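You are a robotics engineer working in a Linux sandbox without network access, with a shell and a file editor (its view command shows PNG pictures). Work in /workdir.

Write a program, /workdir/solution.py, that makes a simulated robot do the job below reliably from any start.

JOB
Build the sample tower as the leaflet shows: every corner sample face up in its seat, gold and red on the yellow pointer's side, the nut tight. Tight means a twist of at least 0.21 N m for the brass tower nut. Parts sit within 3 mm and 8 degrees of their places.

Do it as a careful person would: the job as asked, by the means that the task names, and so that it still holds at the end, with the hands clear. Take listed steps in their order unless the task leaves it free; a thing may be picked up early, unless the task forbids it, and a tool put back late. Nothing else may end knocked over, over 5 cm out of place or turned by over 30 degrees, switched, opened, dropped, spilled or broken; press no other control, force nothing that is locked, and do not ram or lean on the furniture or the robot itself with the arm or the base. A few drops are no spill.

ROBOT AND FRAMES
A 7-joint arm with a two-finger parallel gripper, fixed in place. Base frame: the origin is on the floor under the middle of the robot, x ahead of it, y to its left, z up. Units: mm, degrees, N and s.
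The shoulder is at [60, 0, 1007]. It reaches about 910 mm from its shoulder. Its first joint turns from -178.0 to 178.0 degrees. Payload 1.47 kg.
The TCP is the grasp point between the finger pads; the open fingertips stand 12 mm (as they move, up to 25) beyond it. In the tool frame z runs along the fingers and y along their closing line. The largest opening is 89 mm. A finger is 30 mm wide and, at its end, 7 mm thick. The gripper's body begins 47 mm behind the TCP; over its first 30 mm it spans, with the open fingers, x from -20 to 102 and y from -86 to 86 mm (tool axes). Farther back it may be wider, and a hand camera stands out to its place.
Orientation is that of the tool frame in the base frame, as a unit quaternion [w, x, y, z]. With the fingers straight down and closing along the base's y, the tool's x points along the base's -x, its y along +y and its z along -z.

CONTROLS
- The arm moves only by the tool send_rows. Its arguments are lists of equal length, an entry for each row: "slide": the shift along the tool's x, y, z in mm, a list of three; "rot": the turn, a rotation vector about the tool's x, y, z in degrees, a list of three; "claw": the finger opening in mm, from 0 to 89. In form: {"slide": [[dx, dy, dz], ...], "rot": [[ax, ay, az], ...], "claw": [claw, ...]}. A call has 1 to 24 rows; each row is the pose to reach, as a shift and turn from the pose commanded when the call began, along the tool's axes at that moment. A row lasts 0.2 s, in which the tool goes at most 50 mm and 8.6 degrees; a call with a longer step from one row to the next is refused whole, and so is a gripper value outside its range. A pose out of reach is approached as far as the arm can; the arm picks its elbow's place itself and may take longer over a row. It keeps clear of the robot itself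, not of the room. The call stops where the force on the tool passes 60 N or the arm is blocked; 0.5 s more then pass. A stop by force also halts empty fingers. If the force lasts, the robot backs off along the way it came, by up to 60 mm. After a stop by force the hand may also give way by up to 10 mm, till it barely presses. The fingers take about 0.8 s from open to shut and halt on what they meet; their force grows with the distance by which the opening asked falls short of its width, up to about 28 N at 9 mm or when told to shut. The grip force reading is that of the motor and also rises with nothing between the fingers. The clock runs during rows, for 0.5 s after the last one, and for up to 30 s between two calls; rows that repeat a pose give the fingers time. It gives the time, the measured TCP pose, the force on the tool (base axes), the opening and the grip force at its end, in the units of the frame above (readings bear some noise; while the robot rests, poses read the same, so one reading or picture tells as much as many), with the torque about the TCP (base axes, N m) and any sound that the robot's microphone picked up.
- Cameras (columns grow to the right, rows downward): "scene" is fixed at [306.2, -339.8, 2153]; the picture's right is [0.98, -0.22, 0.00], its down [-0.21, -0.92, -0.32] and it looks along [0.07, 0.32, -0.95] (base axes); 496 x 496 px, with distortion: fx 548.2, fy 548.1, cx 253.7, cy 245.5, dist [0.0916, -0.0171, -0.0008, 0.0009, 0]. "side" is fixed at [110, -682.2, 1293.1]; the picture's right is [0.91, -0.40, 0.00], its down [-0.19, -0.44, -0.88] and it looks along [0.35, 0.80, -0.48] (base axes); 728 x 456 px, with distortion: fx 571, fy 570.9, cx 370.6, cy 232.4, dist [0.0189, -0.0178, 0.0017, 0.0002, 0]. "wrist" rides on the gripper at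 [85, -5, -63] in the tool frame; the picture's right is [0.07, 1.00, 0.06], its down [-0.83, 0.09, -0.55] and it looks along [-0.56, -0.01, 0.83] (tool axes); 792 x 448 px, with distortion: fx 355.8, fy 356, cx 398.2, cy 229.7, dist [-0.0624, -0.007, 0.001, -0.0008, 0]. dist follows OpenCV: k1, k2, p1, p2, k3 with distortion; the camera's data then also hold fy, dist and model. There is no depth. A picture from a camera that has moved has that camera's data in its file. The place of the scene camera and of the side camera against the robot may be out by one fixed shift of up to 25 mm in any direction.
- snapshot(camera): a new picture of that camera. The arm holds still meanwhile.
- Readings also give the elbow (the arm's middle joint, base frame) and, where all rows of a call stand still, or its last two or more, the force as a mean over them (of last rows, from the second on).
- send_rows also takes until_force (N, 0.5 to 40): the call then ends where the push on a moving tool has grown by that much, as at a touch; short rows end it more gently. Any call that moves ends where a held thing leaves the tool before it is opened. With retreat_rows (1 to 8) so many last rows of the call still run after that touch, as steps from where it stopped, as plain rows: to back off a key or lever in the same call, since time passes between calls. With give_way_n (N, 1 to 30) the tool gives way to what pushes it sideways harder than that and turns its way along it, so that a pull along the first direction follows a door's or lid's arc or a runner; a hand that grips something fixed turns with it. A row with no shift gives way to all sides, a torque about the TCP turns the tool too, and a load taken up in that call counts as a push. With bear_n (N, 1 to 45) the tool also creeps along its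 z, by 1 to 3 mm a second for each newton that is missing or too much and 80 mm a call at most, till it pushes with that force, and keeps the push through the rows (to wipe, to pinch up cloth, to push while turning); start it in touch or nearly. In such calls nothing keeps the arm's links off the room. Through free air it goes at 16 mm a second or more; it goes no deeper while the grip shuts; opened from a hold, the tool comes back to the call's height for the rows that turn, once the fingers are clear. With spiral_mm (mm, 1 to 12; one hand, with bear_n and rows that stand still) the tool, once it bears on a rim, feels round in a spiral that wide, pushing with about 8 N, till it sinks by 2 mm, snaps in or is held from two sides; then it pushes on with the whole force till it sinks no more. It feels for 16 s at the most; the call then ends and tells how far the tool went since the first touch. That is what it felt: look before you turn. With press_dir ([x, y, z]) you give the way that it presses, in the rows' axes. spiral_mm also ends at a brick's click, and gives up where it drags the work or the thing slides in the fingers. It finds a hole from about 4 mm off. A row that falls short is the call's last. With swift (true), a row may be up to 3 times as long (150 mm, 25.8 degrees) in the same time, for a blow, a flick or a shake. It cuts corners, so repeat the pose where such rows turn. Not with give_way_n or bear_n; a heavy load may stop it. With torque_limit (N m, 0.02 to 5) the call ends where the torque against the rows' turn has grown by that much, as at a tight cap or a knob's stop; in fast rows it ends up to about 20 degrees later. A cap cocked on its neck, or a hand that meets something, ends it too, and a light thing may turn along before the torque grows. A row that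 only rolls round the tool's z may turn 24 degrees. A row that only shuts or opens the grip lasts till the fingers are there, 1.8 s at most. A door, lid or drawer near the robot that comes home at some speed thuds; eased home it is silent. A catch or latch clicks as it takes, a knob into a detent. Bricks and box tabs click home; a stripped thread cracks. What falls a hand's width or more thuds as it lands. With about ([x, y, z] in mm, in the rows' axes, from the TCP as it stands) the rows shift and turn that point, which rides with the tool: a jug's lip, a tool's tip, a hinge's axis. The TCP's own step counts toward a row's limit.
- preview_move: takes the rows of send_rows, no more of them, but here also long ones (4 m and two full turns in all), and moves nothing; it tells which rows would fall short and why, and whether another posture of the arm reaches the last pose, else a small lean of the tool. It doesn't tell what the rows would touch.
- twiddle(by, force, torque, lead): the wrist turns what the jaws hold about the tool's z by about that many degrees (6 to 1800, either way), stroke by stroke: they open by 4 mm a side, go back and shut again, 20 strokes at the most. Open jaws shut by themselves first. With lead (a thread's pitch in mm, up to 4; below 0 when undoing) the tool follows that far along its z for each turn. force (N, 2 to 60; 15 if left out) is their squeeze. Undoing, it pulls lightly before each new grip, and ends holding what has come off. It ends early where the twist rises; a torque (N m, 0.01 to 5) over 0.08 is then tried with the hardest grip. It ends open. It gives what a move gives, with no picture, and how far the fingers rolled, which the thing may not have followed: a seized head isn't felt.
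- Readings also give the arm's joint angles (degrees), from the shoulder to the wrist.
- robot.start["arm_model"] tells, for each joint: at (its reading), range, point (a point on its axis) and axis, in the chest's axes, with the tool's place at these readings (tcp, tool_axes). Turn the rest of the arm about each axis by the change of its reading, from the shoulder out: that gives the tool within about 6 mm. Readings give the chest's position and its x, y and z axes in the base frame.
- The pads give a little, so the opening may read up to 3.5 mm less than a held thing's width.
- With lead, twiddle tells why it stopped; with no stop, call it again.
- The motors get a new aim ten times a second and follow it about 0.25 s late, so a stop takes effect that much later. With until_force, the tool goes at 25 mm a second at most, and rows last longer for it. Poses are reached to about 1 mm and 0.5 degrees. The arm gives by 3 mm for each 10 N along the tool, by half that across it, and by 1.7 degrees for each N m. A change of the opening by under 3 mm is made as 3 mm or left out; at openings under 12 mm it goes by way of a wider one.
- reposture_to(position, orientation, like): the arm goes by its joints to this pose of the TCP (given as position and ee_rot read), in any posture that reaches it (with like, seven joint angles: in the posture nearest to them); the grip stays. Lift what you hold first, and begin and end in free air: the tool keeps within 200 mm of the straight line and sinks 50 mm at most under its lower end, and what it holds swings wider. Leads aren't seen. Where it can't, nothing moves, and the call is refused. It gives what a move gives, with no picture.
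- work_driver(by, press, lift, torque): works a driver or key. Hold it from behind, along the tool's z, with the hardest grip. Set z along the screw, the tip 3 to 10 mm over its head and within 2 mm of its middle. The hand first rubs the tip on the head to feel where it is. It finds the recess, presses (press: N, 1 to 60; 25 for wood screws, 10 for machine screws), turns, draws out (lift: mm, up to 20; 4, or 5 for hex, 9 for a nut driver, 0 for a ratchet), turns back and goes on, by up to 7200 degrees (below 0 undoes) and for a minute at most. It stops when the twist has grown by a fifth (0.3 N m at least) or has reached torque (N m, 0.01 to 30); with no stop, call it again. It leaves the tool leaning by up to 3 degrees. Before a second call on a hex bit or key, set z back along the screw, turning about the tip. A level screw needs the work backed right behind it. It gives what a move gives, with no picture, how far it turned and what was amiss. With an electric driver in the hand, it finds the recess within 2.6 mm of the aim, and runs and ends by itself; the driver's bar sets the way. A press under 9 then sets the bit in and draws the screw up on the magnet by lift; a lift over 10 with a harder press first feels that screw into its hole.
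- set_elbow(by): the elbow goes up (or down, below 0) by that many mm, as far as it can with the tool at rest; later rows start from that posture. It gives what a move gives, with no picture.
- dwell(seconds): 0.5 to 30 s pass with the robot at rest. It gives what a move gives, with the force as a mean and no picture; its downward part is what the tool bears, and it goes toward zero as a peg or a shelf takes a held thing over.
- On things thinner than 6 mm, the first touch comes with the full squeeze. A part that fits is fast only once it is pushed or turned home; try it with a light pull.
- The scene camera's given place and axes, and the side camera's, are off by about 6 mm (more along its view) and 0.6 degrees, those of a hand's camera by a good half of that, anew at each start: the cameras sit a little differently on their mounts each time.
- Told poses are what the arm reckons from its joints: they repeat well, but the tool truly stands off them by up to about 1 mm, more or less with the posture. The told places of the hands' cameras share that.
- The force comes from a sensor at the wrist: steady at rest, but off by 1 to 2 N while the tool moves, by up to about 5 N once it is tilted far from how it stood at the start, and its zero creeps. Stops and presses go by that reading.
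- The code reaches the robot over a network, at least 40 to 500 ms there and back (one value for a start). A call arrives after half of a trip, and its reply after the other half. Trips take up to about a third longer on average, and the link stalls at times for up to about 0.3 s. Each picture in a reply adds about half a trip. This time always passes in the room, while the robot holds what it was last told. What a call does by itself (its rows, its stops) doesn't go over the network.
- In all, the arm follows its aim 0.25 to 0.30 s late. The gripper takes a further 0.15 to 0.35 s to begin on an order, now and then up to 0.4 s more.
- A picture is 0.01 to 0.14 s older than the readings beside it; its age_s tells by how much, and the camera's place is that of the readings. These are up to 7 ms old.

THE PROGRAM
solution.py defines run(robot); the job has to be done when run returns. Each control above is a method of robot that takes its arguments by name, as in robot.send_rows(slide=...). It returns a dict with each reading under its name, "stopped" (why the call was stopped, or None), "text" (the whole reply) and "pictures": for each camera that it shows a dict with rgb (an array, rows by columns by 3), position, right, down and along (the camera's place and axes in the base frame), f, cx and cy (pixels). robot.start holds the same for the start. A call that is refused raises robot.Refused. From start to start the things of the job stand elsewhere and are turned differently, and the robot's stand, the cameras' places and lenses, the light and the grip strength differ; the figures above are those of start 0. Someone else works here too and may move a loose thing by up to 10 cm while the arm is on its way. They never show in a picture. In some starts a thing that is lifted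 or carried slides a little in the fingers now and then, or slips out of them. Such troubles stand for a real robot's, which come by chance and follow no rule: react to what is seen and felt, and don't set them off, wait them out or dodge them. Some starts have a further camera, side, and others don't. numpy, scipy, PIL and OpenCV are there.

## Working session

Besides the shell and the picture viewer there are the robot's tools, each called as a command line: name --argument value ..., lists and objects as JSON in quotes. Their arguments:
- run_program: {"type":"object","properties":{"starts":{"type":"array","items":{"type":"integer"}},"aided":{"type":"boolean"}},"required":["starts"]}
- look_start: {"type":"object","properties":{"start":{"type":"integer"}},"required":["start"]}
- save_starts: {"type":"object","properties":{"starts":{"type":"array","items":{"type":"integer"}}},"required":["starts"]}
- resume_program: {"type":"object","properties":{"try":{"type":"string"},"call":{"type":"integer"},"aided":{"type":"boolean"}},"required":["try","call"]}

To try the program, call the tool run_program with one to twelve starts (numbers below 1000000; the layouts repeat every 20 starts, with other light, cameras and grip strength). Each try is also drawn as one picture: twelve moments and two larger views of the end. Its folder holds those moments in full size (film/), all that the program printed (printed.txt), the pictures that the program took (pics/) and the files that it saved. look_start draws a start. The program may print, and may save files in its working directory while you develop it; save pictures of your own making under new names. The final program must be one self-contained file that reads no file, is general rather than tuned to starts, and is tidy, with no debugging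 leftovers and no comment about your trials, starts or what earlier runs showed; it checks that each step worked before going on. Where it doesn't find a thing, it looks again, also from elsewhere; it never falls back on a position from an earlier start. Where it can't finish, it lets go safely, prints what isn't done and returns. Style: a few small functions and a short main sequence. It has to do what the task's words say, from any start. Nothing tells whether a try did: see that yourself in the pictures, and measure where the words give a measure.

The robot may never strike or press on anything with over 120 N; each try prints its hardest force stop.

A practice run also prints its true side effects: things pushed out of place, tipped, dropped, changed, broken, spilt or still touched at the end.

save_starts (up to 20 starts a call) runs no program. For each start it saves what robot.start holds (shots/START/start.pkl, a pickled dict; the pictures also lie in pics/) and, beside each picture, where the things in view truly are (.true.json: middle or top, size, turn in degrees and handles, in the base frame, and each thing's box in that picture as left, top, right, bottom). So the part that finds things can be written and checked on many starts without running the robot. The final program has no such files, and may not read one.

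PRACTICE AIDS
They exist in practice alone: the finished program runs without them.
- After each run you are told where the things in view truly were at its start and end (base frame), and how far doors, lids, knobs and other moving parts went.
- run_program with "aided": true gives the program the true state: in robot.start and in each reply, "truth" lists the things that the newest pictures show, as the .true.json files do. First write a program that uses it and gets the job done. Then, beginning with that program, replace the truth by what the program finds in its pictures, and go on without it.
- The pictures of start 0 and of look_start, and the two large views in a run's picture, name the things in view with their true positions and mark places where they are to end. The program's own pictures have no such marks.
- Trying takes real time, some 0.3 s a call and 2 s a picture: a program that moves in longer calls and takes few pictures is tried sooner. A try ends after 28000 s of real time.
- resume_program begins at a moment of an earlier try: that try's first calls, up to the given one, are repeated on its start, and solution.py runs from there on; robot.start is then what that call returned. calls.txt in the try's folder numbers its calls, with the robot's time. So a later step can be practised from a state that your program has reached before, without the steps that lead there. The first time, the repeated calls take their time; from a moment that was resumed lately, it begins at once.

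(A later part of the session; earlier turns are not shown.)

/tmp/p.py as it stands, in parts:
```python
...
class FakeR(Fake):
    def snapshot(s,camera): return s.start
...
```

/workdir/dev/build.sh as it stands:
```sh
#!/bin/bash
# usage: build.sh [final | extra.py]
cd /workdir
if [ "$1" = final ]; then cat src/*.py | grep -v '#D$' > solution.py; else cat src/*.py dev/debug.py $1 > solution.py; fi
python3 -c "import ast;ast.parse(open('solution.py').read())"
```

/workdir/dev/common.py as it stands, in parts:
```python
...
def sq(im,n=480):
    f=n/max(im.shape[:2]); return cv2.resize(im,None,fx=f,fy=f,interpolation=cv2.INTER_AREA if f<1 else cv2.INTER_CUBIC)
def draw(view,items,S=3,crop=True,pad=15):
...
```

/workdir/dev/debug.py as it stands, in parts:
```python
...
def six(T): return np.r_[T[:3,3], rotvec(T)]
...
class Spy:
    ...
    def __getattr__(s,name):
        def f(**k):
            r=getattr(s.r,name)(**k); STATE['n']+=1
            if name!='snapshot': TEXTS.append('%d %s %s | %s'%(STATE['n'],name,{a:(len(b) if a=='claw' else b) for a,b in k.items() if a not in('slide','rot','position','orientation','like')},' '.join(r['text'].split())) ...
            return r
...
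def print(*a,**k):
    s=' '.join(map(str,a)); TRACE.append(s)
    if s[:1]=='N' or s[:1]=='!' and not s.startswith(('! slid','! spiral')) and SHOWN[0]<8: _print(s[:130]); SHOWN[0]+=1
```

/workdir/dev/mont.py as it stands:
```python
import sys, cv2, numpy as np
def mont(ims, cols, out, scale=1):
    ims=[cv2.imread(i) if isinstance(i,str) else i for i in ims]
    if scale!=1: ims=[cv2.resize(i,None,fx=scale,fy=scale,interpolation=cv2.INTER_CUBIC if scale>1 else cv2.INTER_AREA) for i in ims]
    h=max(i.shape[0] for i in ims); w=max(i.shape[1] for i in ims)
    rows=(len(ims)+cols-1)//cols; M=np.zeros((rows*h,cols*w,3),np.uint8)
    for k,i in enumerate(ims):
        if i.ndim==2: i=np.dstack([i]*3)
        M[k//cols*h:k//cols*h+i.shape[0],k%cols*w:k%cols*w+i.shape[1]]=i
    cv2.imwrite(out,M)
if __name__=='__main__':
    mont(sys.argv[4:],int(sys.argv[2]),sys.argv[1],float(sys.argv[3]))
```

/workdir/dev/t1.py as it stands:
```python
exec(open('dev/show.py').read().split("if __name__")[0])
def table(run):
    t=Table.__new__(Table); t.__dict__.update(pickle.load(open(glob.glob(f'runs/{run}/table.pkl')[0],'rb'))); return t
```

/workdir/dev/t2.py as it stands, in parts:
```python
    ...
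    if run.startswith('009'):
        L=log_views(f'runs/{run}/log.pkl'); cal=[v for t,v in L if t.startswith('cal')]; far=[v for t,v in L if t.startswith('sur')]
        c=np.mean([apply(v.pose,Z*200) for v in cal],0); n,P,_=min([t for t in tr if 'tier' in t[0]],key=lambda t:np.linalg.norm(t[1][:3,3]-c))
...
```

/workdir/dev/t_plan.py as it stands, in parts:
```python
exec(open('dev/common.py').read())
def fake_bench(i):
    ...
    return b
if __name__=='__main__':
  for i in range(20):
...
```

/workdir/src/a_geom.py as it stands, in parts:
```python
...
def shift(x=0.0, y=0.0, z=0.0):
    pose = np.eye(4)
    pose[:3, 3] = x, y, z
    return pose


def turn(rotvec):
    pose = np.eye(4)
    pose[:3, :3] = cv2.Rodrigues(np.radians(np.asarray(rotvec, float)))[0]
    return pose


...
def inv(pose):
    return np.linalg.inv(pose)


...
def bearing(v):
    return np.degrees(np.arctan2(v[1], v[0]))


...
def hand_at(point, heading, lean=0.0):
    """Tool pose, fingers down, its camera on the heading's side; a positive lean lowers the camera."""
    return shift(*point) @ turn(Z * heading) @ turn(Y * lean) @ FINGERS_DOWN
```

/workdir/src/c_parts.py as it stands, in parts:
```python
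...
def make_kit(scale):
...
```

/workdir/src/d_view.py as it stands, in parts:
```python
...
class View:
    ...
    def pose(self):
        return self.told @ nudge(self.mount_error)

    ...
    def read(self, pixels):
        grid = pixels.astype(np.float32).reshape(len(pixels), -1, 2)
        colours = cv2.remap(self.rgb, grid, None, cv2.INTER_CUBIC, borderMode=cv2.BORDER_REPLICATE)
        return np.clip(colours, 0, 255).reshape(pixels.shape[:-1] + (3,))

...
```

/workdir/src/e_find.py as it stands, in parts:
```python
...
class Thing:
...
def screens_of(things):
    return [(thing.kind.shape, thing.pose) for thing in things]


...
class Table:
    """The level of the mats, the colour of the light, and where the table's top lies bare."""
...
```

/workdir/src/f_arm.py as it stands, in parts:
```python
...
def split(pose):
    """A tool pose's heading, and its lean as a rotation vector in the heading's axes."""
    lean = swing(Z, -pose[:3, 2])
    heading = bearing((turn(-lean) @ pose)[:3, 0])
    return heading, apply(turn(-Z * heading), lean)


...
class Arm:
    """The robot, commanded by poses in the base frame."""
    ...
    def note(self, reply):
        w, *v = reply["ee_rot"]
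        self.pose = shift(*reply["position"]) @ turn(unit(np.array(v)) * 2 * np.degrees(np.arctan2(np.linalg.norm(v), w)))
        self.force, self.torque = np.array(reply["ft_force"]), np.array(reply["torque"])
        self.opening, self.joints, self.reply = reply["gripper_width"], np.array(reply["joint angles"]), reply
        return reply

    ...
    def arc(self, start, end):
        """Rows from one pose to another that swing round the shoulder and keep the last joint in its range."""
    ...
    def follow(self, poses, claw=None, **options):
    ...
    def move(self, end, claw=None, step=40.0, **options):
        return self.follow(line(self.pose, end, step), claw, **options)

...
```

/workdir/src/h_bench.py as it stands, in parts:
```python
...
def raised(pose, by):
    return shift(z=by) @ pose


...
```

```bash
cd /workdir; cat > dev/show.py <<'E'
exec(open('dev/common.py').read())
import functools
@functools.cache
def picmap(run):
    calls=[int(l.split()[0]) for l in open(f'runs/{run}/calls.txt') if 'snapshot' in l]
    pics=sorted(glob.glob(f'runs/{run}/pics/*_wrist.png'),key=lambda p:int(p.split('/')[-1].split('_')[0]))
    n=len(open(f'runs/{run}/calls.txt').readlines()); own=int(open(f'runs/{run}/texts.txt').readlines()[-1].split()[0])
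    own+=next(k for k,l in enumerate(open(f'runs/{run}/calls.txt').readlines()[::-1]) if 'snapshot' not in l)
    return dict(zip([c-n+own for c in calls[::-1]],pics[::-1]))
class Lazy(View):
    @functools.cached_property
    def rgb(s): return cv2.imread(picmap(s.run)[s.call])[:,:,::-1].astype(np.float32)
def load(run):
    L,s=pickle.load(open(f'runs/{run}/log.pkl','rb')); kit=make_kit(s); out=[]
    for tag,d,th in L:
        v=Lazy.__new__(Lazy); v.__dict__.update(d); v.run=run
        if v.rgb is None: del v.__dict__['rgb']
        else: v.rgb=v.rgb.astype(np.float32)
        out.append((tag,v,[Thing(kit[n],P) for n,P in th]))
    return out,kit
def table(run):
    t=Table.__new__(Table); t.__dict__.update(pickle.load(open(f'runs/{run}/table.pkl','rb'))); return t
if __name__=='__main__':
    ims=[]
    for a in sys.argv[1:]:
        if '_' in a: L,kit=load(a); continue
        tag,v,th=L[int(a.rstrip('cn'))]; im=sq(draw(v,screens_of(th) if a[-1]!='n' else [],crop=a.endswith('c')),560); cv2.putText(im,f'{a} {tag}',(5,18),0,.6,(0,0,255),2); ims.append(im)
    if ims: mont(ims,min(3,len(ims)),'v/a.png')
    else: print(' '.join(f'{i}:{t}' for i,(t,_,_) in enumerate(L)))
E
echo "exec(open('/workdir/dev/show.py').read().split('if __name__')[0])" > dev/t1.py; rm v/a.png; python3 dev/show.py 017_start3 13 14 38 017_start4 133 134 135 017_start15 168 169 98
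```

```text
(no output)
```

View /workdir/v/a.png

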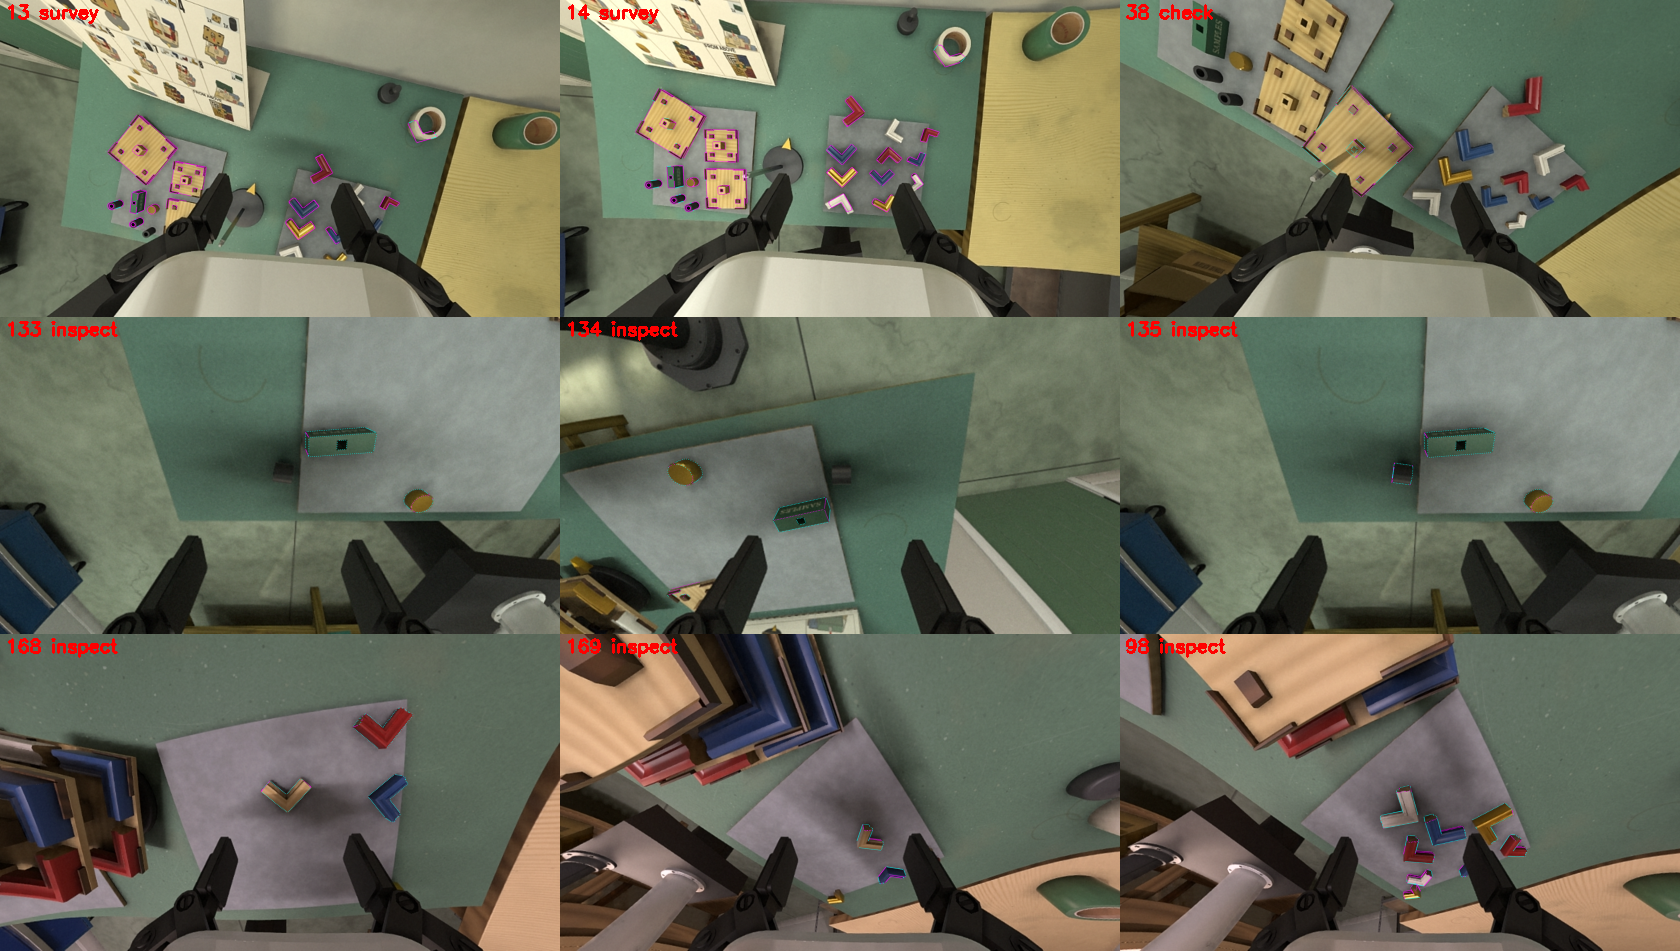

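```bash
cd /workdir; grep -H "^! s[lp]" runs/017_*/trace.txt | sed 's/runs.017_start//; s/.trace.txt:!//' | cut -c1-110; cat > dev/stats.py <<'E'
import sys,glob,re,collections,numpy as np
S=collections.defaultdict(list)
for f in sum([glob.glob(f'runs/{p}*/trace.txt') for p in sys.argv[1:]],[]):
    for l in open(f):
        m=re.match(r'\s+(pre|inhand|rod|tier|CHECK|tower) \[(.*?)\] ([\d.]+)( [\d.]+)?.*(#\d+)',l) or re.match(r'\s+(on rod) ()([\d.]+)().*(#\d+)',l)
        if m: S[m[1]].append((min(float(m[3]),float(m[4] or 9)),f.split('/')[1].replace('start','')+m[5],np.array(m[2].split(),float)))
        m=re.match(r'(.*) at \[.*\] tilt [\d.]+ ([\d.]+) (@\d+)',l)
        if m: S['at'].append((float(m[2]),f.split('/')[1].replace('start','')+m[3]+m[1].replace(' sample',''),np.zeros(0)))
for k,v in S.items():
    v.sort(key=lambda a:a[0]); print(k,len(v),'med %.2f'%v[len(v)//2][0],[a[:2] for a in v[:5]],np.percentile(np.abs([a[2] for a in v]),[99],0).round(1))
E
python3 dev/stats.py 017; for s in 5 14 16 17; do grep "twiddle\|tighten" runs/017_start$s/trace.txt | cut -c1-150; tail -2 runs/017_start$s/trace.txt; echo; done
```

```text
14 slid large gold sample [-0.1  0.6  0.3 -0.5  3.9  1.1] 0.76 68.50 #76 @208
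14 spiral None [ -0.2   0.  -79.8] [ 1.1 -0.2 -0.1] @235
15 slid medium blue sample [-0.7  1.   0.8 -0.1  5.2  0.4] 0.94 55.70 #111 @294
15 spiral None [ -1.9  -3.5 -22.9] [11.3 -0.9  7.7] @434
16 spiral None [-0.2  0.5 -1. ] [ 1.2 -1.1  6.6] @557
17 spiral None [ -0.1   0.1 -78.6] [ 0.5 -0.8 -0.4] @120
17 slid small gold sample [ 1.9 -0.5  2.9 -0.7 -1.  -0.2] 0.91 43.30 #195 @539
2 spiral None [  0.1  -0.3 -77.9] [0.8 4.6 2.4] @66
2 spiral stopped in row 2: it sank and bears again, or [  0.4   0.2 -11.8] [-0.5  0.8  2.2] @68
2 slid large tier [ 0.1 -0.  -5.5 -0.1 -0.6  0.3] 0.84 26.00 #38 @132
5 spiral None [ 0.2  0.1 -1.9] [2.5 6.6 6.4] @569
tower 145 med 0.80 [(0.08, '017_5#18'), (0.18, '017_3#18'), (0.56, '017_17#49'), (0.59, '017_2#82'), (0.6, '017_2#72')] [[1.9 2.2 0.7 0.  0.  3.7]]
at 138 med 0.87 [(0.63, '017_15@680small white'), (0.64, '017_4@395sleeve'), (0.65, '017_3@109large white'), (0.65, '017_3@122large white'), (0.67, '017_5@534header')] []
pre 132 med 0.93 [(0.11, '017_14#68'), (0.23, '017_2#109'), (0.62, '017_5#209'), (0.7, '017_16#208'), (0.75, '017_16#38')] [[0.8 0.8 0.7 0.1 0.  0.5]]
inhand 198 med 0.89 [(0.72, '017_2#92'), (0.72, '017_17#165'), (0.73, '017_15#103'), (0.75, '017_17#183'), (0.76, '017_16#160')] [[1.  1.  1.4 0.7 1.4 0.5]]
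rod 28 med 0.81 [(0.62, '017_2#93'), (0.69, '017_5#203'), (0.73, '017_16#202'), (0.77, '017_5#211'), (0.77, '017_17#23')] [[0.8 1.1 0.3]]
CHECK 115 med 0.88 [(0.56, '017_2#83'), (0.7, '017_2#73'), (0.72, '017_4#132'), (0.75, '017_5#138'), (0.77, '017_16#174')] [[1.  1.2 1.8 1.5 1.5 1.4]]
on rod 19 med 0.91 [(0.71, '017_14#153'), (0.74, '017_2#40'), (0.8, '017_16#32'), (0.81, '017_16#151'), (0.85, '017_4#32')] []
tier 136 med 0.89 [(0.77, '017_2#68'), (0.77, '017_17#134'), (0.79, '017_14#50'), (0.8, '017_14#183'), (0.81, '017_5#125')] [[0.7 0.8 0.6 1.7 1.8 0.2]]
  twiddle 1060.00 None [667.  260.8 954.7] [-0.3  0.9 -0.3] @570
  twiddle 890.00 None [667.1 260.3 952.2] [-0.2  0.9 -0.6] @571
  twiddle 668.00 the twist at the wrist rose to the torque asked for [666.8 261.3 950. ] [-0.3  1.1 -1. ] @572
  tighten 0.36 None [ 0.3 -0.7  4.6  0.6  0.3 28.5] [-3.3 -1.3  7.3] 0.20 30.00 @576
  tighten 0.36 None [-0.1 -1.   3.7  0.4 -0.3 28.5] [-3.   0.4  7.4] 0.23 30.00 @581
  tighten 0.34 stopped in row 24: the torque grew by the amo [ 0.  -1.3  4.4  0.1 -0.2 27.1] [-0.9  1.3 -0.4] -0.08 29.60 @586
  tighten 0.32 None [-0.3 -1.1  4.2  0.4  0.  28.5] [0.3 1.3 7.6] 0.14 29.60 @591
  tighten 0.30 None [-0.1 -0.1  3.9  0.1 -0.2 28.1] [-3.4 -0.1  7.6] 0.22 29.60 @596
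  tighten 0.28 stopped in row 16: the torque grew by the amo [ 0.  -0.1  2.5  0.4 -0.1 16.5] [-0.4  1.6  0.4] -0.14 30.00 @601
  tower [-4.8 -0.7 -0.2  0.   0.  -6. ] 0.69 0.65 #213 @607
  CHECK [-0.1  0.6 -0.   0.3 -0.3  0. ] 0.88 #214 @607
  twiddle 990.00 None [496.4  42.6 942. ] [ 1.  -0.5  0. ] @542
  twiddle 900.00 None [496.4  42.6 939.8] [ 1.  -0.6 -0.2] @543
  twiddle 84.00 the twist at the wrist rose to the torque asked for [496.1  42.6 939.3] [ 1.2 -0.3  0.2] @544
  tighten 0.36 None [-0.5 -0.6  0.   0.2  0.3 28.1] [-4.4 -1.5  8.8] 0.22 30.10 @548
  tighten 0.36 stopped in row 14: the torque grew by the amo [-0.6 -0.3  1.3  0.3  0.2 14.6] [ 1.8 -0.2  0.9] -0.24 30.10 @553
  tighten 0.34 stopped in row 12: the torque grew by the amo [-1.  -0.3  1.5  0.2  0.2 13.2] [ 0.9 -1.3  0.8] -0.05 30.10 @558
  tower [-0.3 -0.7  0.   0.   0.  -1.3] 0.74 0.72 #211 @564
  CHECK [ 0.5  0.6  0.6  0.2 -0.   0. ] 0.90 #212 @564
  twiddle 1100.00 None [468.  348.3 947.5] [ 0.2 -0.8 -0.7] @558
  twiddle 890.00 None [467.4 347.8 946.4] [ 0.4 -1.2 -0.5] @559
  twiddle 489.00 the twist at the wrist rose to the torque asked for [467.6 348.1 944.9] [ 0.3 -0.9 -0.2] @560
  tighten 0.36 None [-0.1  0.1  1.   0.1 -0.  28.1] [-3.4 -3.5  7.3] 0.29 29.60 @564
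  tighten 0.36 None [-1.  -0.6  2.8  0.   0.1 28. ] [-2.9 -3.6  7.1] 0.33 29.60 @569
  tighten 0.34 stopped in row 23: the torque grew by the amo [-1.6 -0.8  3.2  0.4 -0.  25.7] [ 0.9 -1.1 -0.3] -0.12 29.60 @574
  tighten 0.32 stopped in row 21: the torque grew by the amo [-0.1 -0.2  3.8  0.   0.4 23.2] [-0.8 -1.6 -0.2] 0.04 29.30 @579
  tower [-0.4 -0.1 -0.   0.   0.  -1.7] 0.74 0.69 #212 @585
  CHECK [ 0.2 -0.3  1.3  0.7  0.  -0. ] 0.87 #213 @585
  twiddle 960.00 None [591.6  94.2 966.5] [-0.4 -0.3 -0.2] @584
  twiddle 900.00 None [592.   93.9 964.2] [-0.4 -0.1 -0.5] @585
  twiddle 243.00 the twist at the wrist rose to the torque asked for [592.4  94.  964.2] [-0.4  0.  -0.3] @586
  tighten 0.36 None [ 1.3  1.1  2.7 -0.   0.5 28.2] [-3.3 -3.5  8.5] 0.19 31.20 @590
  tighten 0.36 None [ 0.8  1.6  3.9  0.  -0.  28.5] [-2.  -1.1  8.4] 0.10 31.20 @595
  tighten 0.34 None [ 1.4  1.7  3.8  0.1  0.2 28.5] [-7.9 -3.1  7. ] 0.18 30.80 @600
  tighten 0.32 stopped in row 6: the torque grew by the amou [-0.1  0.8  2.5 -0.1 -0.2  4.5] [-1.5 -0.7  0.2] -0.11 31.20 @605
  tighten 0.30 stopped in row 16: the torque grew by the amo [-0.8  1.1  2.3  0.2 -0.1 17.4] [-0.4  0.4 -0.4] -0.03 30.80 @610
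  tower [ 0.  -3.4 -0.   0.   0.  -4.1] 0.69 0.67 #214 @616
  CHECK [-0.5 -0.1  1.6  0.4 -0.1  0. ] 0.86 #215 @616
```

```bash
cd /workdir; cat > dev/tx.py <<'E'
import sys,re
run,a,b=sys.argv[1],int(sys.argv[2]),int(sys.argv[3])
for l in open(f'/workdir/runs/{run}/texts.txt'):
    if a<=int(l.split()[0])<=b:
        l=re.sub(r"ee_rot: \[.*?\] |joint angles.*\]\] ?|position: |ft_force: |gripper_width: |grasp_force: |send_rows |'|t: [\d.]+ |; the commanded pose is now the measured one",'',l.strip()); print(l[:int(sys.argv[4]) if len(sys.argv)>4 else 190])
E
python3 dev/tx.py 017_start5 567 603;  python3 dev/tx.py 017_start17 586 612
```

```text
567 {claw: 1, until_force: 5} | [666.7, 259.0, 963.2] [-0.5, 0.8, -1.1] torque: [-0.11, -0.08, 0.0] 30.0 27.8 
568 {claw: 1, until_force: 5} | [667.7, 260.1, 959.7] [-0.4, 0.6, -0.2] torque: [-0.11, -0.06, -0.01] 29.6 27.9 stopped in row 1: the force on the tool changed by as much as was asked; the c
569 {claw: 2, bear_n: 8, spiral_mm: 3, press_dir: [-0.004173944377436719, 0.0016115228891306526, 0.9999899905410613]} | [667.9, 260.2, 957.8] [2.5, 6.6, 6.4] mean force: [-0.94, 0.53, 6.44] 
570 twiddle {by: 1800, force: 8, torque: 0.07, lead: 1.5} | [667.0, 260.8, 954.7] [-0.3, 0.9, -0.3] mean force: [0.11, 0.64, -0.73] torque: [-0.14, -0.04, 0.01] 44.8 0.1 fingers rolled: 1060
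571 twiddle {by: 1800, force: 8, torque: 0.07, lead: 1.5} | [667.1, 260.3, 952.2] [-0.2, 0.9, -0.6] mean force: [-0.17, 0.86, -0.6] torque: [-0.14, -0.04, 0.0] 44.8 0.2 fingers rolled: 890.0
572 twiddle {by: 1800, force: 8, torque: 0.07, lead: 1.5} | [666.8, 261.3, 950.0] [-0.3, 1.1, -1.0] mean force: [-0.25, 1.15, -0.99] torque: [-0.16, -0.03, -0.01] 44.4 0.1 fingers rolled: 66
573 {claw: 1} | [666.9, 261.1, 952.2] [-0.4, 1.2, -0.7] torque: [-0.17, -0.06, -0.01] 44.4 0.1 
574 {claw: 4} | [666.5, 261.6, 950.7] [-0.3, 0.6, -0.7] mean force: [-0.3, 0.85, -0.7] torque: [-0.11, -0.06, 0.01] 30.0 27.7 
575 {claw: 3, bear_n: 8} | [666.5, 261.6, 950.6] [-4.0, -1.0, 8.8] mean force: [-2.9, -0.38, 5.49] torque: [-0.18, 0.05, 0.01] 30.0 28.0 
576 {claw: 24, bear_n: 8, torque_limit: 0.36} | [667.5, 261.6, 947.1] [-3.3, -1.3, 7.3] torque: [-0.12, -0.1, 0.2] 30.0 27.8 
577 {claw: 4} | [667.5, 261.6, 947.1] [-0.4, 0.8, -0.6] mean force: [-0.51, 0.77, -0.62] torque: [-0.12, -0.07, 0.0] 44.8 0.1 
578 {claw: 1} | [666.5, 261.1, 944.6] [-0.5, 1.0, -0.3] torque: [-0.14, -0.07, 0.0] 44.8 0.0 
579 {claw: 4} | [667.4, 262.1, 952.2] [-1.4, 0.7, 1.8] mean force: [-1.52, 0.89, 1.32] torque: [-0.17, 0.03, 0.0] 29.6 28.4 
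580 {claw: 3, bear_n: 8} | [667.3, 262.1, 952.2] [-3.4, -0.1, 7.5] mean force: [-2.53, 0.27, 5.35] torque: [-0.18, 0.08, 0.0] 29.6 27.9 
581 {claw: 24, bear_n: 8, torque_limit: 0.36} | [668.4, 262.1, 948.0] [-3.0, 0.4, 7.4] torque: [-0.18, 0.05, 0.23] 30.0 27.9 
582 {claw: 4} | [668.4, 262.1, 948.0] [-0.3, 1.1, -0.5] mean force: [-0.23, 1.23, -0.35] torque: [-0.16, -0.05, 0.0] 45.2 0.1 
583 {claw: 4} | [667.2, 261.7, 945.8] [-0.5, 0.7, -0.6] torque: [-0.1, -0.08, 0.0] 45.2 0.1 
584 {claw: 4} | [668.3, 262.3, 951.2] [-2.6, -0.1, -0.4] mean force: [-1.94, 0.26, -0.24] torque: [-0.16, -0.01, -0.01] 29.6 27.8 
585 {claw: 3, bear_n: 8} | [668.3, 262.3, 951.1] [-6.6, -0.7, 8.1] mean force: [-5.52, -0.45, 5.55] torque: [-0.21, 0.11, -0.05] 29.6 27.5 
586 {claw: 24, bear_n: 8, torque_limit: 0.34} | [669.6, 262.6, 947.3] [-0.9, 1.3, -0.4] torque: [-0.16, -0.09, -0.08] 29.6 27.6 stopped in row 24: the torque grew by the amount asked
587 {claw: 4} | [669.6, 262.6, 947.3] [-0.5, 1.2, -0.5] mean force: [-0.61, 1.04, -0.46] torque: [-0.16, -0.09, 0.0] 45.2 0.0 
588 {claw: 4} | [669.7, 262.4, 951.6] [-0.6, 1.0, -0.5] torque: [-0.14, -0.09, 0.0] 45.2 0.1 
589 {claw: 4} | [669.6, 262.4, 951.6] [-1.6, 0.3, -0.7] mean force: [-0.86, 0.69, -0.6] torque: [-0.08, -0.09, -0.02] 30.0 28.1 
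590 {claw: 3, bear_n: 8} | [669.6, 262.4, 951.5] [-4.3, -0.8, 8.3] mean force: [-3.36, -0.38, 5.56] torque: [-0.17, 0.07, -0.06] 30.0 27.5 
591 {claw: 24, bear_n: 8, torque_limit: 0.32} | [670.5, 263.3, 947.5] [0.3, 1.3, 7.6] torque: [-0.06, 0.12, 0.14] 29.6 28.3 
592 {claw: 4} | [670.5, 263.3, 947.5] [-0.6, 0.9, -0.7] mean force: [-0.64, 1.0, -0.54] torque: [-0.13, -0.11, 0.01] 44.8 0.1 
593 {claw: 4} | [669.2, 262.8, 943.8] [-0.3, 1.0, -0.7] torque: [-0.15, -0.06, 0.0] 44.8 0.1 
594 {claw: 4} | [670.8, 263.1, 952.5] [-1.8, 0.7, 1.4] mean force: [-1.56, 0.59, 0.61] torque: [-0.21, -0.01, 0.01] 30.0 27.7 
595 {claw: 3, bear_n: 8} | [670.7, 263.0, 952.5] [-2.5, 0.4, 7.6] mean force: [-2.02, 0.57, 5.53] torque: [-0.24, 0.05, -0.01] 30.0 28.1 
596 {claw: 24, bear_n: 8, torque_limit: 0.3} | [670.6, 263.4, 947.8] [-3.4, -0.1, 7.6] torque: [-0.15, 0.01, 0.22] 29.6 27.8 
597 {claw: 4} | [670.6, 263.4, 947.8] [-0.4, 0.7, -0.6] mean force: [-0.4, 0.93, -0.39] torque: [-0.09, -0.06, -0.01] 44.8 0.1 
598 {claw: 4} | [671.0, 263.0, 945.7] [-0.6, 0.9, -0.9] torque: [-0.13, -0.1, 0.0] 44.8 0.1 
599 {claw: 4} | [670.7, 263.0, 952.7] [0.0, 1.1, 0.0] mean force: [-0.09, 1.0, -0.51] torque: [-0.16, -0.1, -0.02] 30.0 28.1 
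600 {claw: 3, bear_n: 8} | [670.7, 263.0, 952.7] [-2.8, 0.1, 8.1] mean force: [-2.09, 0.42, 5.72] torque: [-0.22, 0.02, -0.03] 30.0 27.9 
601 {claw: 24, bear_n: 8, torque_limit: 0.28} | [670.7, 263.4, 949.2] [-0.4, 1.6, 0.4] torque: [-0.16, -0.09, -0.14] 30.0 27.6 stopped in row 16: the torque grew by the amount asked
602 {claw: 4} | [670.7, 263.4, 949.2] [-0.4, 1.2, -0.4] mean force: [-0.36, 1.23, -0.34] torque: [-0.16, -0.06, 0.0] 44.8 0.1 
603 {claw: 4} | [670.8, 263.3, 998.7] [-0.5, 1.0, -0.8] torque: [-0.15, -0.08, 0.0] 44.8 0.0 
586 twiddle {by: 1800, force: 8, torque: 0.07, lead: 1.5} | [592.4, 94.0, 964.2] [-0.4, 0.0, -0.3] mean force: [-0.4, 0.19, -0.24] torque: [0.01, -0.03, -0.02] 46.7 0.0 fingers rolled: 243.0
587 {claw: 1} | [592.3, 93.9, 961.1] [-0.3, 0.0, -0.2] torque: [0.01, -0.02, -0.02] 44.1 0.1 
588 {claw: 4} | [592.4, 94.2, 961.3] [-1.5, -1.1, 0.8] mean force: [-1.17, -0.67, 0.6] torque: [0.05, -0.01, -0.03] 31.5 27.5 
589 {claw: 3, bear_n: 8} | [592.3, 94.1, 961.3] [-4.2, -1.4, 7.5] mean force: [-3.61, -1.3, 6.1] torque: [-0.06, 0.06, 0.0] 31.5 27.4 
590 {claw: 24, bear_n: 8, torque_limit: 0.36} | [593.9, 93.2, 958.4] [-3.3, -3.5, 8.5] torque: [0.03, 0.0, 0.19] 31.2 27.7 
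591 {claw: 4} | [593.9, 93.2, 958.4] [-0.4, 0.1, -0.2] mean force: [-0.47, -0.32, -0.02] torque: [0.01, -0.04, -0.02] 45.2 0.1 
592 {claw: 1} | [592.6, 94.3, 955.8] [-0.1, -0.7, 1.5] torque: [0.06, -0.02, -0.03] 45.2 0.1 
593 {claw: 4} | [593.8, 93.5, 959.8] [0.1, 0.8, -0.1] mean force: [-0.08, 0.33, -0.21] torque: [0.08, -0.03, -0.01] 31.2 27.4 
594 {claw: 3, bear_n: 8} | [593.8, 93.5, 959.8] [-4.3, -0.1, 8.8] mean force: [-3.32, -0.01, 6.49] torque: [-0.06, 0.1, 0.04] 31.2 27.9 
595 {claw: 24, bear_n: 8, torque_limit: 0.36} | [594.2, 91.4, 957.2] [-2.0, -1.1, 8.4] torque: [0.0, 0.15, 0.1] 31.2 27.9 
596 {claw: 4} | [594.2, 91.4, 957.2] [-0.5, 0.1, -0.2] mean force: [-0.31, 0.22, -0.08] torque: [0.01, -0.05, -0.02] 44.8 0.1 
597 {claw: 1} | [593.6, 92.8, 956.1] [-1.5, 0.2, 2.4] torque: [0.03, -0.03, -0.01] 44.8 0.2 
598 {claw: 4} | [593.9, 92.0, 958.7] [-2.4, 1.4, -0.1] mean force: [-1.75, 0.87, -0.41] torque: [0.08, -0.04, 0.0] 31.2 27.9 
599 {claw: 3, bear_n: 8} | [593.9, 92.0, 958.7] [-6.9, -0.4, 8.4] mean force: [-6.19, 0.06, 5.17] torque: [0.03, 0.16, 0.07] 31.2 27.9 
600 {claw: 24, bear_n: 8, torque_limit: 0.34} | [593.9, 89.2, 957.3] [-7.9, -3.1, 7.0] torque: [0.02, 0.2, 0.18] 30.8 28.3 
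601 {claw: 4} | [593.8, 89.2, 957.2] [-0.3, -0.1, -0.4] mean force: [-0.58, -0.07, -0.5] torque: [0.03, -0.02, -0.02] 45.2 0.1 
602 {claw: 1} | [594.3, 91.5, 956.0] [-0.7, -0.6, 1.9] torque: [-0.02, 0.03, -0.01] 45.6 0.4 
603 {claw: 4} | [593.7, 89.7, 959.6] [-0.3, 0.1, -0.3] mean force: [-0.21, 0.29, -0.27] torque: [0.07, -0.02, -0.02] 30.8 27.3 
604 {claw: 3, bear_n: 8} | [593.7, 89.7, 959.6] [-4.4, -0.6, 8.7] mean force: [-3.36, -0.54, 6.59] torque: [0.04, 0.12, -0.04] 30.8 27.9 
605 {claw: 24, bear_n: 8, torque_limit: 0.32} | [593.0, 89.1, 958.6] [-1.5, -0.7, 0.2] torque: [0.03, -0.02, -0.11] 31.2 28.1 stopped in row 6: the torque grew by the amount asked
606 {claw: 4} | [593.0, 89.1, 958.6] [-0.5, 0.0, -0.3] mean force: [-0.41, -0.15, -0.36] torque: [0.02, -0.05, -0.02] 45.2 0.0 
607 {claw: 1} | [593.1, 89.5, 960.9] [-0.4, -0.2, -0.5] torque: [0.04, -0.03, -0.02] 45.2 0.2 
608 {claw: 4} | [593.1, 89.6, 961.3] [-0.4, 0.0, -0.3] mean force: [-0.48, -0.04, 0.01] torque: [0.0, -0.14, 0.01] 31.2 28.0 
609 {claw: 3, bear_n: 8} | [593.1, 89.6, 961.2] [-4.6, -0.7, 8.4] mean force: [-3.5, -0.55, 6.56] torque: [0.02, 0.11, 0.04] 31.2 28.8 
610 {claw: 24, bear_n: 8, torque_limit: 0.3} | [591.8, 89.7, 958.8] [-0.4, 0.4, -0.4] torque: [-0.01, -0.16, -0.03] 30.8 28.5 stopped in row 16: the torque grew by the amount asked
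611 {claw: 4} | [591.8, 89.7, 958.8] [-0.3, 0.0, -0.3] mean force: [-0.3, -0.07, -0.3] torque: [0.03, -0.03, -0.02] 45.2 0.0 
612 {claw: 4} | [592.2, 89.8, 1008.5] [0.0, 0.1, -0.4] torque: [0.0, 0.02, -0.03] 45.2 0.0 
```

```bash
cd /workdir; cat dev/e3.py dev/e4.py | cut -c1-220; grep -h -i "knob" runs/01[2-5]_start0/{printed,trace}.txt 2>/dev/null | head -5 | cut -c1-400
```

```text
import pickle, time, os
np.set_printoptions(precision=2, suppress=True, linewidth=170)
LOG=[]
def six(T): return np.r_[T[:3,3], rotvec(T)]
def snap(b, tag, things=()):
    v=b.arm.look(); LOG.append((tag, v.__dict__|{'rgb':v.rgb.astype(np.uint8)}, [(t.kind.name,t.pose) for t in things])); return v
def pick(b, name, goals, floor, leans):
    arm=b.arm
    t=max((t for t in b.loose if t.kind.name==name), key=lambda t:t.score)
    vs=b.views_of(t.middle); t2=refit(t,vs,(2,2,2,0,0,2)); print(name,'inspect',six(inv(t.pose)@t2.pose),t2.score, t2.pose[:3,3]); t.pose=t2.pose
    t0=time.time(); pl=b.planner(t); ground=t.pose[2,3]+(PLATE+1.5 if t.kind.form=='tier' else 2.5)
    cost,G,w,goal=pl.grasp(t,ground,goals,floor,leans); print(' plan',cost,w,time.time()-t0, arm.posture(t.pose@G), arm.posture(goal@G))
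    m=np.clip((3+pl.room(t.pose@G,w+6))/2,2.5,7)
    b.travel(raised(t.pose@G,45),min(89,w+2*m)); v=snap(b,'pre',[t]); t2=refit(t,[v],(1,1,.2,0,0,1)); print(' pre',six(inv(t.pose@G)@t2.pose@G),t2.score)
    o=arm.move(t.pose@G,until_force=6); print(' down',o['stopped'],six(inv(t.pose@G)@arm.pose),arm.force)
    o=arm.move(t.pose@G,0); o=arm.follow([arm.pose]*2); print(' shut',arm.opening,o['grasp_force'],arm.force)
    b.loose.remove(t); b.held=Thing(t.kind,inv(arm.pose)@t.pose)
    inhand(b,'grip')
    o=arm.move(raised(arm.pose,40),step=15); print(' lift',o['stopped'],arm.opening,arm.force); inhand(b,'lift')
    return goal,w
def inhand(b,tag,more=()):
    h=Thing(b.held.kind,b.arm.pose@b.held.pose); v=snap(b,tag,[h,*more]); F=b.arm.pose@shift(z=20)
    h2=refit(h,[v],(1.5,.7,1.5,.7,3,.7),F); print('  inhand',tag,six(inv(F)@h2.pose@inv(h.pose)@F),'%.2f'%h2.score); b.held.pose=inv(b.arm.pose)@h2.pose; return v,h2
def thread(b,name,k):
    arm=b.arm; s=b.scale; foot=b.tower[0]; kind=b.kit[name]; z=(FOOT_TOP+k*STACK_STEP)*s
    goals=[foot.pose@shift(z=z)@turn(Z*a) for a in range(0,360,kind.period or 15)]
    goal,w=pick(b,name,goals,goals[0][2,3]+2.5,[THREADING_LEAN] if name!='header' else [0])
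    at=lambda h: raised(goal,h-z)@inv(b.held.pose)
    b.travel(at(ROD_TOP*s+20)); v,h=inhand(b,'hover',[foot])
    f2=refit(foot,[v],(1,1,.3,0,0,.3),screens=[h]); print('  rod',six(inv(arm.pose)@f2.pose@inv(foot.pose)@arm.pose),f2.score)
    for h in (ROD_TOP*s+3,ROD_SHOULDER*s+3,ROD_SHOULDER*s-25,z+30,z-2):
        o=arm.move(at(h),until_force=5); print('  to %.0f'%h,o['stopped'],(arm.pose-at(h))[:3,3],arm.force,arm.torque)
        if o['stopped']: break
    print(o['text'][:400]); inhand(b,'end',[foot])
    if o['stopped'] and h>z+30:
        d=(arm.pose[:3,:3].T@-Z).tolist()
        o=arm.follow([arm.pose]*3,bear_n=8,spiral_mm=3,press_dir=d); print(o['text'][:500],(arm.pose-at(h))[:3,3]); inhand(b,'spiral',[foot])
        o=arm.move(raised(arm.pose,(at(z-2)-arm.pose)[2,3]),until_force=6); print('  to',o['stopped'],(arm.pose-at(z))[:3,3],arm.force)
    o=arm.move(arm.pose,w+12); b.tower.append(Thing(kind,goal)); b.held=None
    arm.move(raised(arm.pose,8)@shift(8,0,-25))
def run(robot):
    t0=time.time(); b=Bench(robot); b.survey(); print('survey',time.time()-t0,len(b.loose),os.path.exists('/workdir/NOTES.md'),os.cpu_count())
    try:
        foot=b.tower[0]; vs=b.views_of(foot.middle,3,260); f2=refit(foot,vs,(2,2,2,0,0,2)); print('foot',six(inv(foot.pose)@f2.pose),f2.score,six(f2.pose)); b.tower[0]=f2
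        thread(b,'sleeve',0); thread(b,'large tier',1)
    finally: pickle.dump((LOG,b.scale),open('log.pkl','wb'))
def _run(robot):
    arm=Arm(robot); p0=arm.pose
    def yaw():
        tr=robot.snapshot(camera='wrist')['truth']; tr=tr['things'] if isinstance(tr,dict) else tr
        return [(t['name'][6:],t['centre'],t['yaw']) for t in tr if t['name'] in('tower foot','tower knob','small tier') or 'nut' in t['name']]
    def rep(o): arm.note(o); _print([l[:70] for l in o['text'].split('\n') if l.startswith(('t:','fing','stop','sound'))], six(inv(p0)@arm.pose),yaw())
    def tw(lim,push,step=1.5):
        P=arm.pose; arm.follow([P]*4,0); arm.follow([P]*3,bear_n=push); P=arm.pose
        o=arm.follow([P@turn(Z*step*k) for k in range(1,25)],bear_n=push,torque_limit=lim)
        _print(lim,push,(o['stopped'] or '')[:60],six(inv(P)@arm.pose),arm.force,arm.torque[2],[k for k in o if 'sound' in k or 'hear' in k]); arm.follow([arm.pose]*3,45)
        arm.move(raised(arm.pose,z0-arm.pose[2,3])); _print('    ',yaw())
    for k in range(3):
        o=robot.twiddle(by=1800,force=8,torque=0.07,lead=1.5); rep(o)
        if o['stopped']: break
    z0=arm.pose[2,3]
    for lim,push in((.25,8),(.32,8),(.32,8),(.4,8),(.5,10),(.65,10)): tw(lim,push)
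    P=arm.pose; arm.follow([P]*4,0); arm.follow([raised(P,5)]*4); _print('lift',arm.force); arm.follow([P]*2); arm.follow([P]*3,45)
    arm.move(raised(arm.pose,60))
```

```bash
cd /workdir; cat runs/015_start0/printed.txt | cut -c1-250; cat > dev/e5.py <<'E'
def _run(robot):
    arm=Arm(robot); p0=arm.pose; home=raised(p0,1.5)
    def yaw():
        arm.follow([arm.pose]*3,60); arm.move(raised(arm.pose,25))
        az=bearing(home[:3,3]-arm.shoulder)
        for ht,lean in ((0,-10),):
            P=hand_at(home[:3,3]+Z*30,az,0); arm.follow(arm.arc(arm.pose,P))
            for d in (-150,-180,-210,-240,-270):
                arm.move(P@shift(0,d,0))
                tr=robot.snapshot(camera='wrist')['truth']; tr=tr['things'] if isinstance(tr,dict) else tr
                k=[t for t in tr if 'knob' in t['name'] or 'header' in t['name']]
                _print(d,len(tr),k)
                if k: break
    yaw()
E
dev/build.sh dev/e5.py
```

```text
['t: 882.4', 'fingers rolled: 1020.0'] [  1.1   0.3   4.7  -0.3  -0.1 120.8] [('foot', [437.0, 200.0, 839.0], -83.0), ('tier', [451.0, 201.0, 887.0], -83.0)]
['t: 955.3', 'fingers rolled: 848.0', 'stopped: the twist at the wrist rose to the torque asked for'] [ 1.1  0.9  8.3 -1.2 -0.2 31.3] [('foot', [437.0, 200.0, 839.0], -83.0), ('tier', [451.0, 201.0, 887.0], -83.0)]
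0.25 8 stopped in row 5: the torque grew by the amount asked; the c [-0.1 -0.   0.1  0.   0.1  5.4] [ 0.2  0.7 -0.7] -0.19 []
     [('foot', [437.0, 200.0, 839.0], -83.0), ('tier', [451.0, 201.0, 887.0], -83.0)]
0.32 8 stopped in row 5: the torque grew by the amount asked; the c [-0.8 -0.3  0.4  0.   0.1  5.6] [ 1.9  1.2 -0.5] -0.17 []
     [('foot', [437.0, 200.0, 839.0], -84.0), ('tier', [451.0, 201.0, 887.0], -84.0)]
0.32 8 stopped in row 3: the torque grew by the amount asked; the c [-0.4 -0.2  0.1  0.1 -0.1  1.2] [ 0.8  0.7 -0.6] -0.23 []
     [('foot', [437.0, 201.0, 839.0], -84.0), ('tier', [451.0, 202.0, 887.0], -84.0)]
0.4 8 stopped in row 11: the torque grew by the amount asked; the  [-0.6 -0.3  0.5 -0.3 -0.5 14.3] [ 0.5  1.1 -0.2] -0.11 []
     [('foot', [437.0, 201.0, 839.0], -85.0), ('tier', [452.0, 202.0, 886.0], -85.0)]
0.5 10  [-1.5 -0.6  1.2 -0.3 -0.3 35.3] [-2.3 -1.6 10.2] 0.43 []
     [('foot', [438.0, 203.0, 839.0], -86.0), ('tier', [452.0, 203.0, 886.0], -88.0)]
0.65 10  [-0.3  1.9  0.5  0.   0.  35.2] [-3.6  3.9  9.2] 0.28 []
     [('foot', [440.0, 206.0, 839.0], -92.0), ('tier', [454.0, 205.0, 886.0], -94.0)]
lift [ 3.   4.4 -0.9]
wall 427 cpu 0
```

resume_program --try "017_start5" --call 572 --aided true

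```text
start 5: the program ran to its end; ended at 1337 s after 14 calls; force stops 0; side effects: none; picture: runs/018_start5/film.png
truly, at the start (base frame, mm): tower foot middle [582.0, 289.0, 838.0], turned -64.0 degrees; black sleeve middle [325.0, 696.0, 755.0], turned -38.0 degrees; large tier middle [583.0, 658.0, 763.0], turned 101.0 degrees; large gold corner sample middle [515.0, 98.0, 761.0], turned -37.0 degrees; large red corner sample middle [714.0, 102.0, 757.0], turned -73.0 degrees; large blue corner sample middle [556.0, 80.0, 761.0], turned 142.0 degrees; large white corner sample middle [435.0, 61.0, 761.0], turned -147.0 degrees; black sleeve middle [331.0, 610.0, 763.0], turned -135.0 degrees; medium tier middle [435.0, 443.0, 763.0], turned -65.0 degrees; medium gold corner sample middle [446.0, -62.0, 760.0], turned 131.0 degrees; medium red corner sample middle [605.0, 1.0, 760.0], turned -27.0 degrees; medium blue corner sample middle [520.0, -35.0, 760.0], turned 132.0 degrees; medium white corner sample middle [688.0, -14.0, 760.0], turned -63.0 degrees; black sleeve middle [380.0, 540.0, 763.0], turned 152.0 degrees; small tier middle [656.0, 492.0, 763.0], turned 16.0 degrees; small gold corner sample middle [542.0, -137.0, 760.0], turned -162.0 degrees
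truly, at the end (base frame, mm): tower foot middle [655.0, 255.0, 838.0], turned -65.0 degrees; black sleeve middle [667.0, 261.0, 862.0], turned 178.0 degrees; large tier middle [667.0, 260.0, 794.0], turned 25.0 degrees; large gold corner sample middle [610.0, 281.0, 797.0], turned -65.0 degrees; large red corner sample middle [646.0, 202.0, 797.0], turned 25.0 degrees; large blue corner sample middle [726.0, 239.0, 797.0], turned 115.0 degrees; large white corner sample middle [689.0, 317.0, 797.0], turned -155.0 degrees; black sleeve middle [668.0, 261.0, 772.0], turned -21.0 degrees; medium tier middle [667.0, 261.0, 840.0], turned -68.0 degrees; medium gold corner sample middle [622.0, 279.0, 842.0], turned -67.0 degrees; medium red corner sample middle [649.0, 215.0, 842.0], turned 22.0 degrees; medium blue corner sample middle [713.0, 241.0, 842.0], turned 112.0 degrees; medium white corner sample middle [687.0, 306.0, 842.0], turned -158.0 degrees; black sleeve middle [668.0, 260.0, 817.0], turned -139.0 degrees; small tier middle [667.0, 261.0, 885.0], turned 114.0 degrees; small gold corner sample middle [631.0, 274.0, 887.0], turned -65.0 degrees
-150 16 []
-180 16 []
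-210 16 []
-240 16 []
-270 16 []
wall 9 cpu 0
```

```bash
cd /workdir; cat > dev/e5.py <<'E'
def _run(robot):
    arm=Arm(robot); z0=arm.pose[2,3]+2.5; az=bearing(arm.pose[:3,3]-arm.shoulder)
    def yaw():
        tr=robot.snapshot(camera='wrist')['truth']; tr=tr['things'] if isinstance(tr,dict) else tr
        return [(t['centre'][:2],t['yaw']) for t in tr if t['name'] in('tower foot',)]
    def tw(lim,push,step,n):
        arm.follow([arm.pose]*3,45); arm.move(raised(arm.pose,15)); z1=arm.pose[2,3]
        P=hand_at((*arm.pose[:2,3],z0),az); arm.follow(arm.arc(arm.pose,raised(P,8))); arm.move(P); arm.follow([P]*4,0)
        o={'bear_n':push} if push else {}
        P=arm.pose
        r=arm.follow([P]*3+[P@turn(Z*step*k) for k in range(1,n+1)],torque_limit=lim,**o)
        _print(lim,push,step,(r['stopped'] or '')[:18],six(inv(P)@arm.pose),arm.force,arm.torque[2],yaw())
    for a in((.3,0,2,20),(.3,4,2,20),(.3,4,4,15),(.3,8,4,15),(.3,8,8,10),(.3,0,8,8),(.4,6,4,15),(.4,6,8,10),(.5,6,8,10),(.3,6,4,15),(.3,6,4,15)): tw(*a)
    arm.follow([arm.pose]*3,45); arm.move(raised(arm.pose,15)); arm.move(raised(arm.pose,z0-arm.pose[2,3]))
    for t in (.25,.3):
        r=arm.note(robot.twiddle(by=120,force=28,torque=t)); _print(t,r['stopped'],r['fingers rolled'],yaw())
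E
dev/build.sh dev/e5.py
```

```text
(no output)
```

resume_program --try "017_start5" --call 572 --aided true

```text
start 5: the program ran to its end; ended at 1479 s after 85 calls; force stops 0; side effects: the hand isn't clear of tower sign; picture: runs/019_start5/film.png
truly, at the start (base frame, mm): tower foot middle [582.0, 289.0, 838.0], turned -64.0 degrees; black sleeve middle [325.0, 696.0, 755.0], turned -38.0 degrees; large tier middle [583.0, 658.0, 763.0], turned 101.0 degrees; large gold corner sample middle [515.0, 98.0, 761.0], turned -37.0 degrees; large red corner sample middle [714.0, 102.0, 757.0], turned -73.0 degrees; large blue corner sample middle [556.0, 80.0, 761.0], turned 142.0 degrees; large white corner sample middle [435.0, 61.0, 761.0], turned -147.0 degrees; black sleeve middle [331.0, 610.0, 763.0], turned -135.0 degrees; medium tier middle [435.0, 443.0, 763.0], turned -65.0 degrees; medium gold corner sample middle [446.0, -62.0, 760.0], turned 131.0 degrees; medium red corner sample middle [605.0, 1.0, 760.0], turned -27.0 degrees; medium blue corner sample middle [520.0, -35.0, 760.0], turned 132.0 degrees; medium white corner sample middle [688.0, -14.0, 760.0], turned -63.0 degrees; black sleeve middle [380.0, 540.0, 763.0], turned 152.0 degrees; small tier middle [656.0, 492.0, 763.0], turned 16.0 degrees; small gold corner sample middle [542.0, -137.0, 760.0], turned -162.0 degrees
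truly, at the end (base frame, mm): tower foot middle [681.0, 270.0, 838.0], turned 115.0 degrees; black sleeve middle [668.0, 264.0, 862.0], turned -2.0 degrees; large tier middle [668.0, 265.0, 794.0], turned -155.0 degrees; large gold corner sample middle [726.0, 244.0, 797.0], turned 116.0 degrees; large red corner sample middle [689.0, 323.0, 797.0], turned -154.0 degrees; large blue corner sample middle [610.0, 285.0, 797.0], turned -65.0 degrees; large white corner sample middle [648.0, 207.0, 797.0], turned 25.0 degrees; medium tier middle [668.0, 264.0, 840.0], turned 112.0 degrees; medium gold corner sample middle [714.0, 246.0, 842.0], turned 113.0 degrees; medium red corner sample middle [687.0, 310.0, 842.0], turned -158.0 degrees; medium blue corner sample middle [622.0, 283.0, 842.0], turned -68.0 degrees; medium white corner sample middle [649.0, 219.0, 842.0], turned 22.0 degrees; small tier middle [668.0, 264.0, 885.0], turned -66.0 degrees; small gold corner sample middle [704.0, 251.0, 887.0], turned 114.0 degrees; small red corner sample middle [682.0, 300.0, 887.0], turned -156.0 degrees; small blue corner sample middle [632.0, 278.0, 887.0], turned -67.0 degrees
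0.3 0 2 stopped in row 15: [ 0.1 -0.6 -0.1  0.2  0.  21.1] [-0.6  1.  -0.5] -0.05 [([655.0, 255.0], -65.0)]
0.3 4 2 stopped in row 7:  [ 0.9 -0.1  0.2 -0.1  0.7  6.6] [-0.8  1.  -0.2] -0.18 [([655.0, 255.0], -65.0)]
0.3 4 4 stopped in row 6:  [-0.2 -0.2  0.5 -0.1  0.3  6.7] [0.7 1.1 0.6] -0.02 [([655.0, 255.0], -65.0)]
0.3 8 4 stopped in row 11: [ 1.1 -0.1  3.2  0.1  0.2 24.1] [-1.6  0.8 -0.3] -0.08 [([655.0, 255.0], -66.0)]
0.3 8 8 stopped in row 6:  [ 1.8 -0.6  1.3 -0.3  0.8  9.5] [ 0.3  1.9 -0.7] -0.16 [([655.0, 257.0], -72.0)]
0.3 0 8  [ 0.1  0.3  0.2 -0.3  0.1 63.4] [-1.9  0.7 -0.6] 0.07 [([656.0, 267.0], -119.0)]
0.4 6 4  [-0.3 -1.2  5.2 -0.   0.2 59.3] [0.3 0.4 5.4] 0.15 [([655.0, 269.0], -122.0)]
0.4 6 8  [ 0.6  2.   5.   0.   0.7 79.7] [0.5 2.2 4.6] 0.24 [([662.0, 272.0], -150.0)]
0.5 6 8  [ 0.  -2.4  4.2  0.3  0.1 79.1] [-1.   0.4  5.6] 0.26 [([662.0, 275.0], -156.0)]
0.3 6 4 stopped in row 6:  [1.  0.  1.  0.1 0.1 6.5] [-0.7  1.3 -0.6] -0.05 [([663.0, 275.0], -156.0)]
0.3 6 4 stopped in row 6:  [ 1.  -0.3  0.8 -0.1  0.8  6.5] [-1.1  0.2 -0.5] -0.04 [([663.0, 275.0], -156.0)]
0.25 the twist at the wrist rose to the torque asked for 1.0 [([665.0, 276.0], -164.0)]
0.3 None 120.0 [([681.0, 270.0], 115.0)]
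wall 277 cpu 0
```

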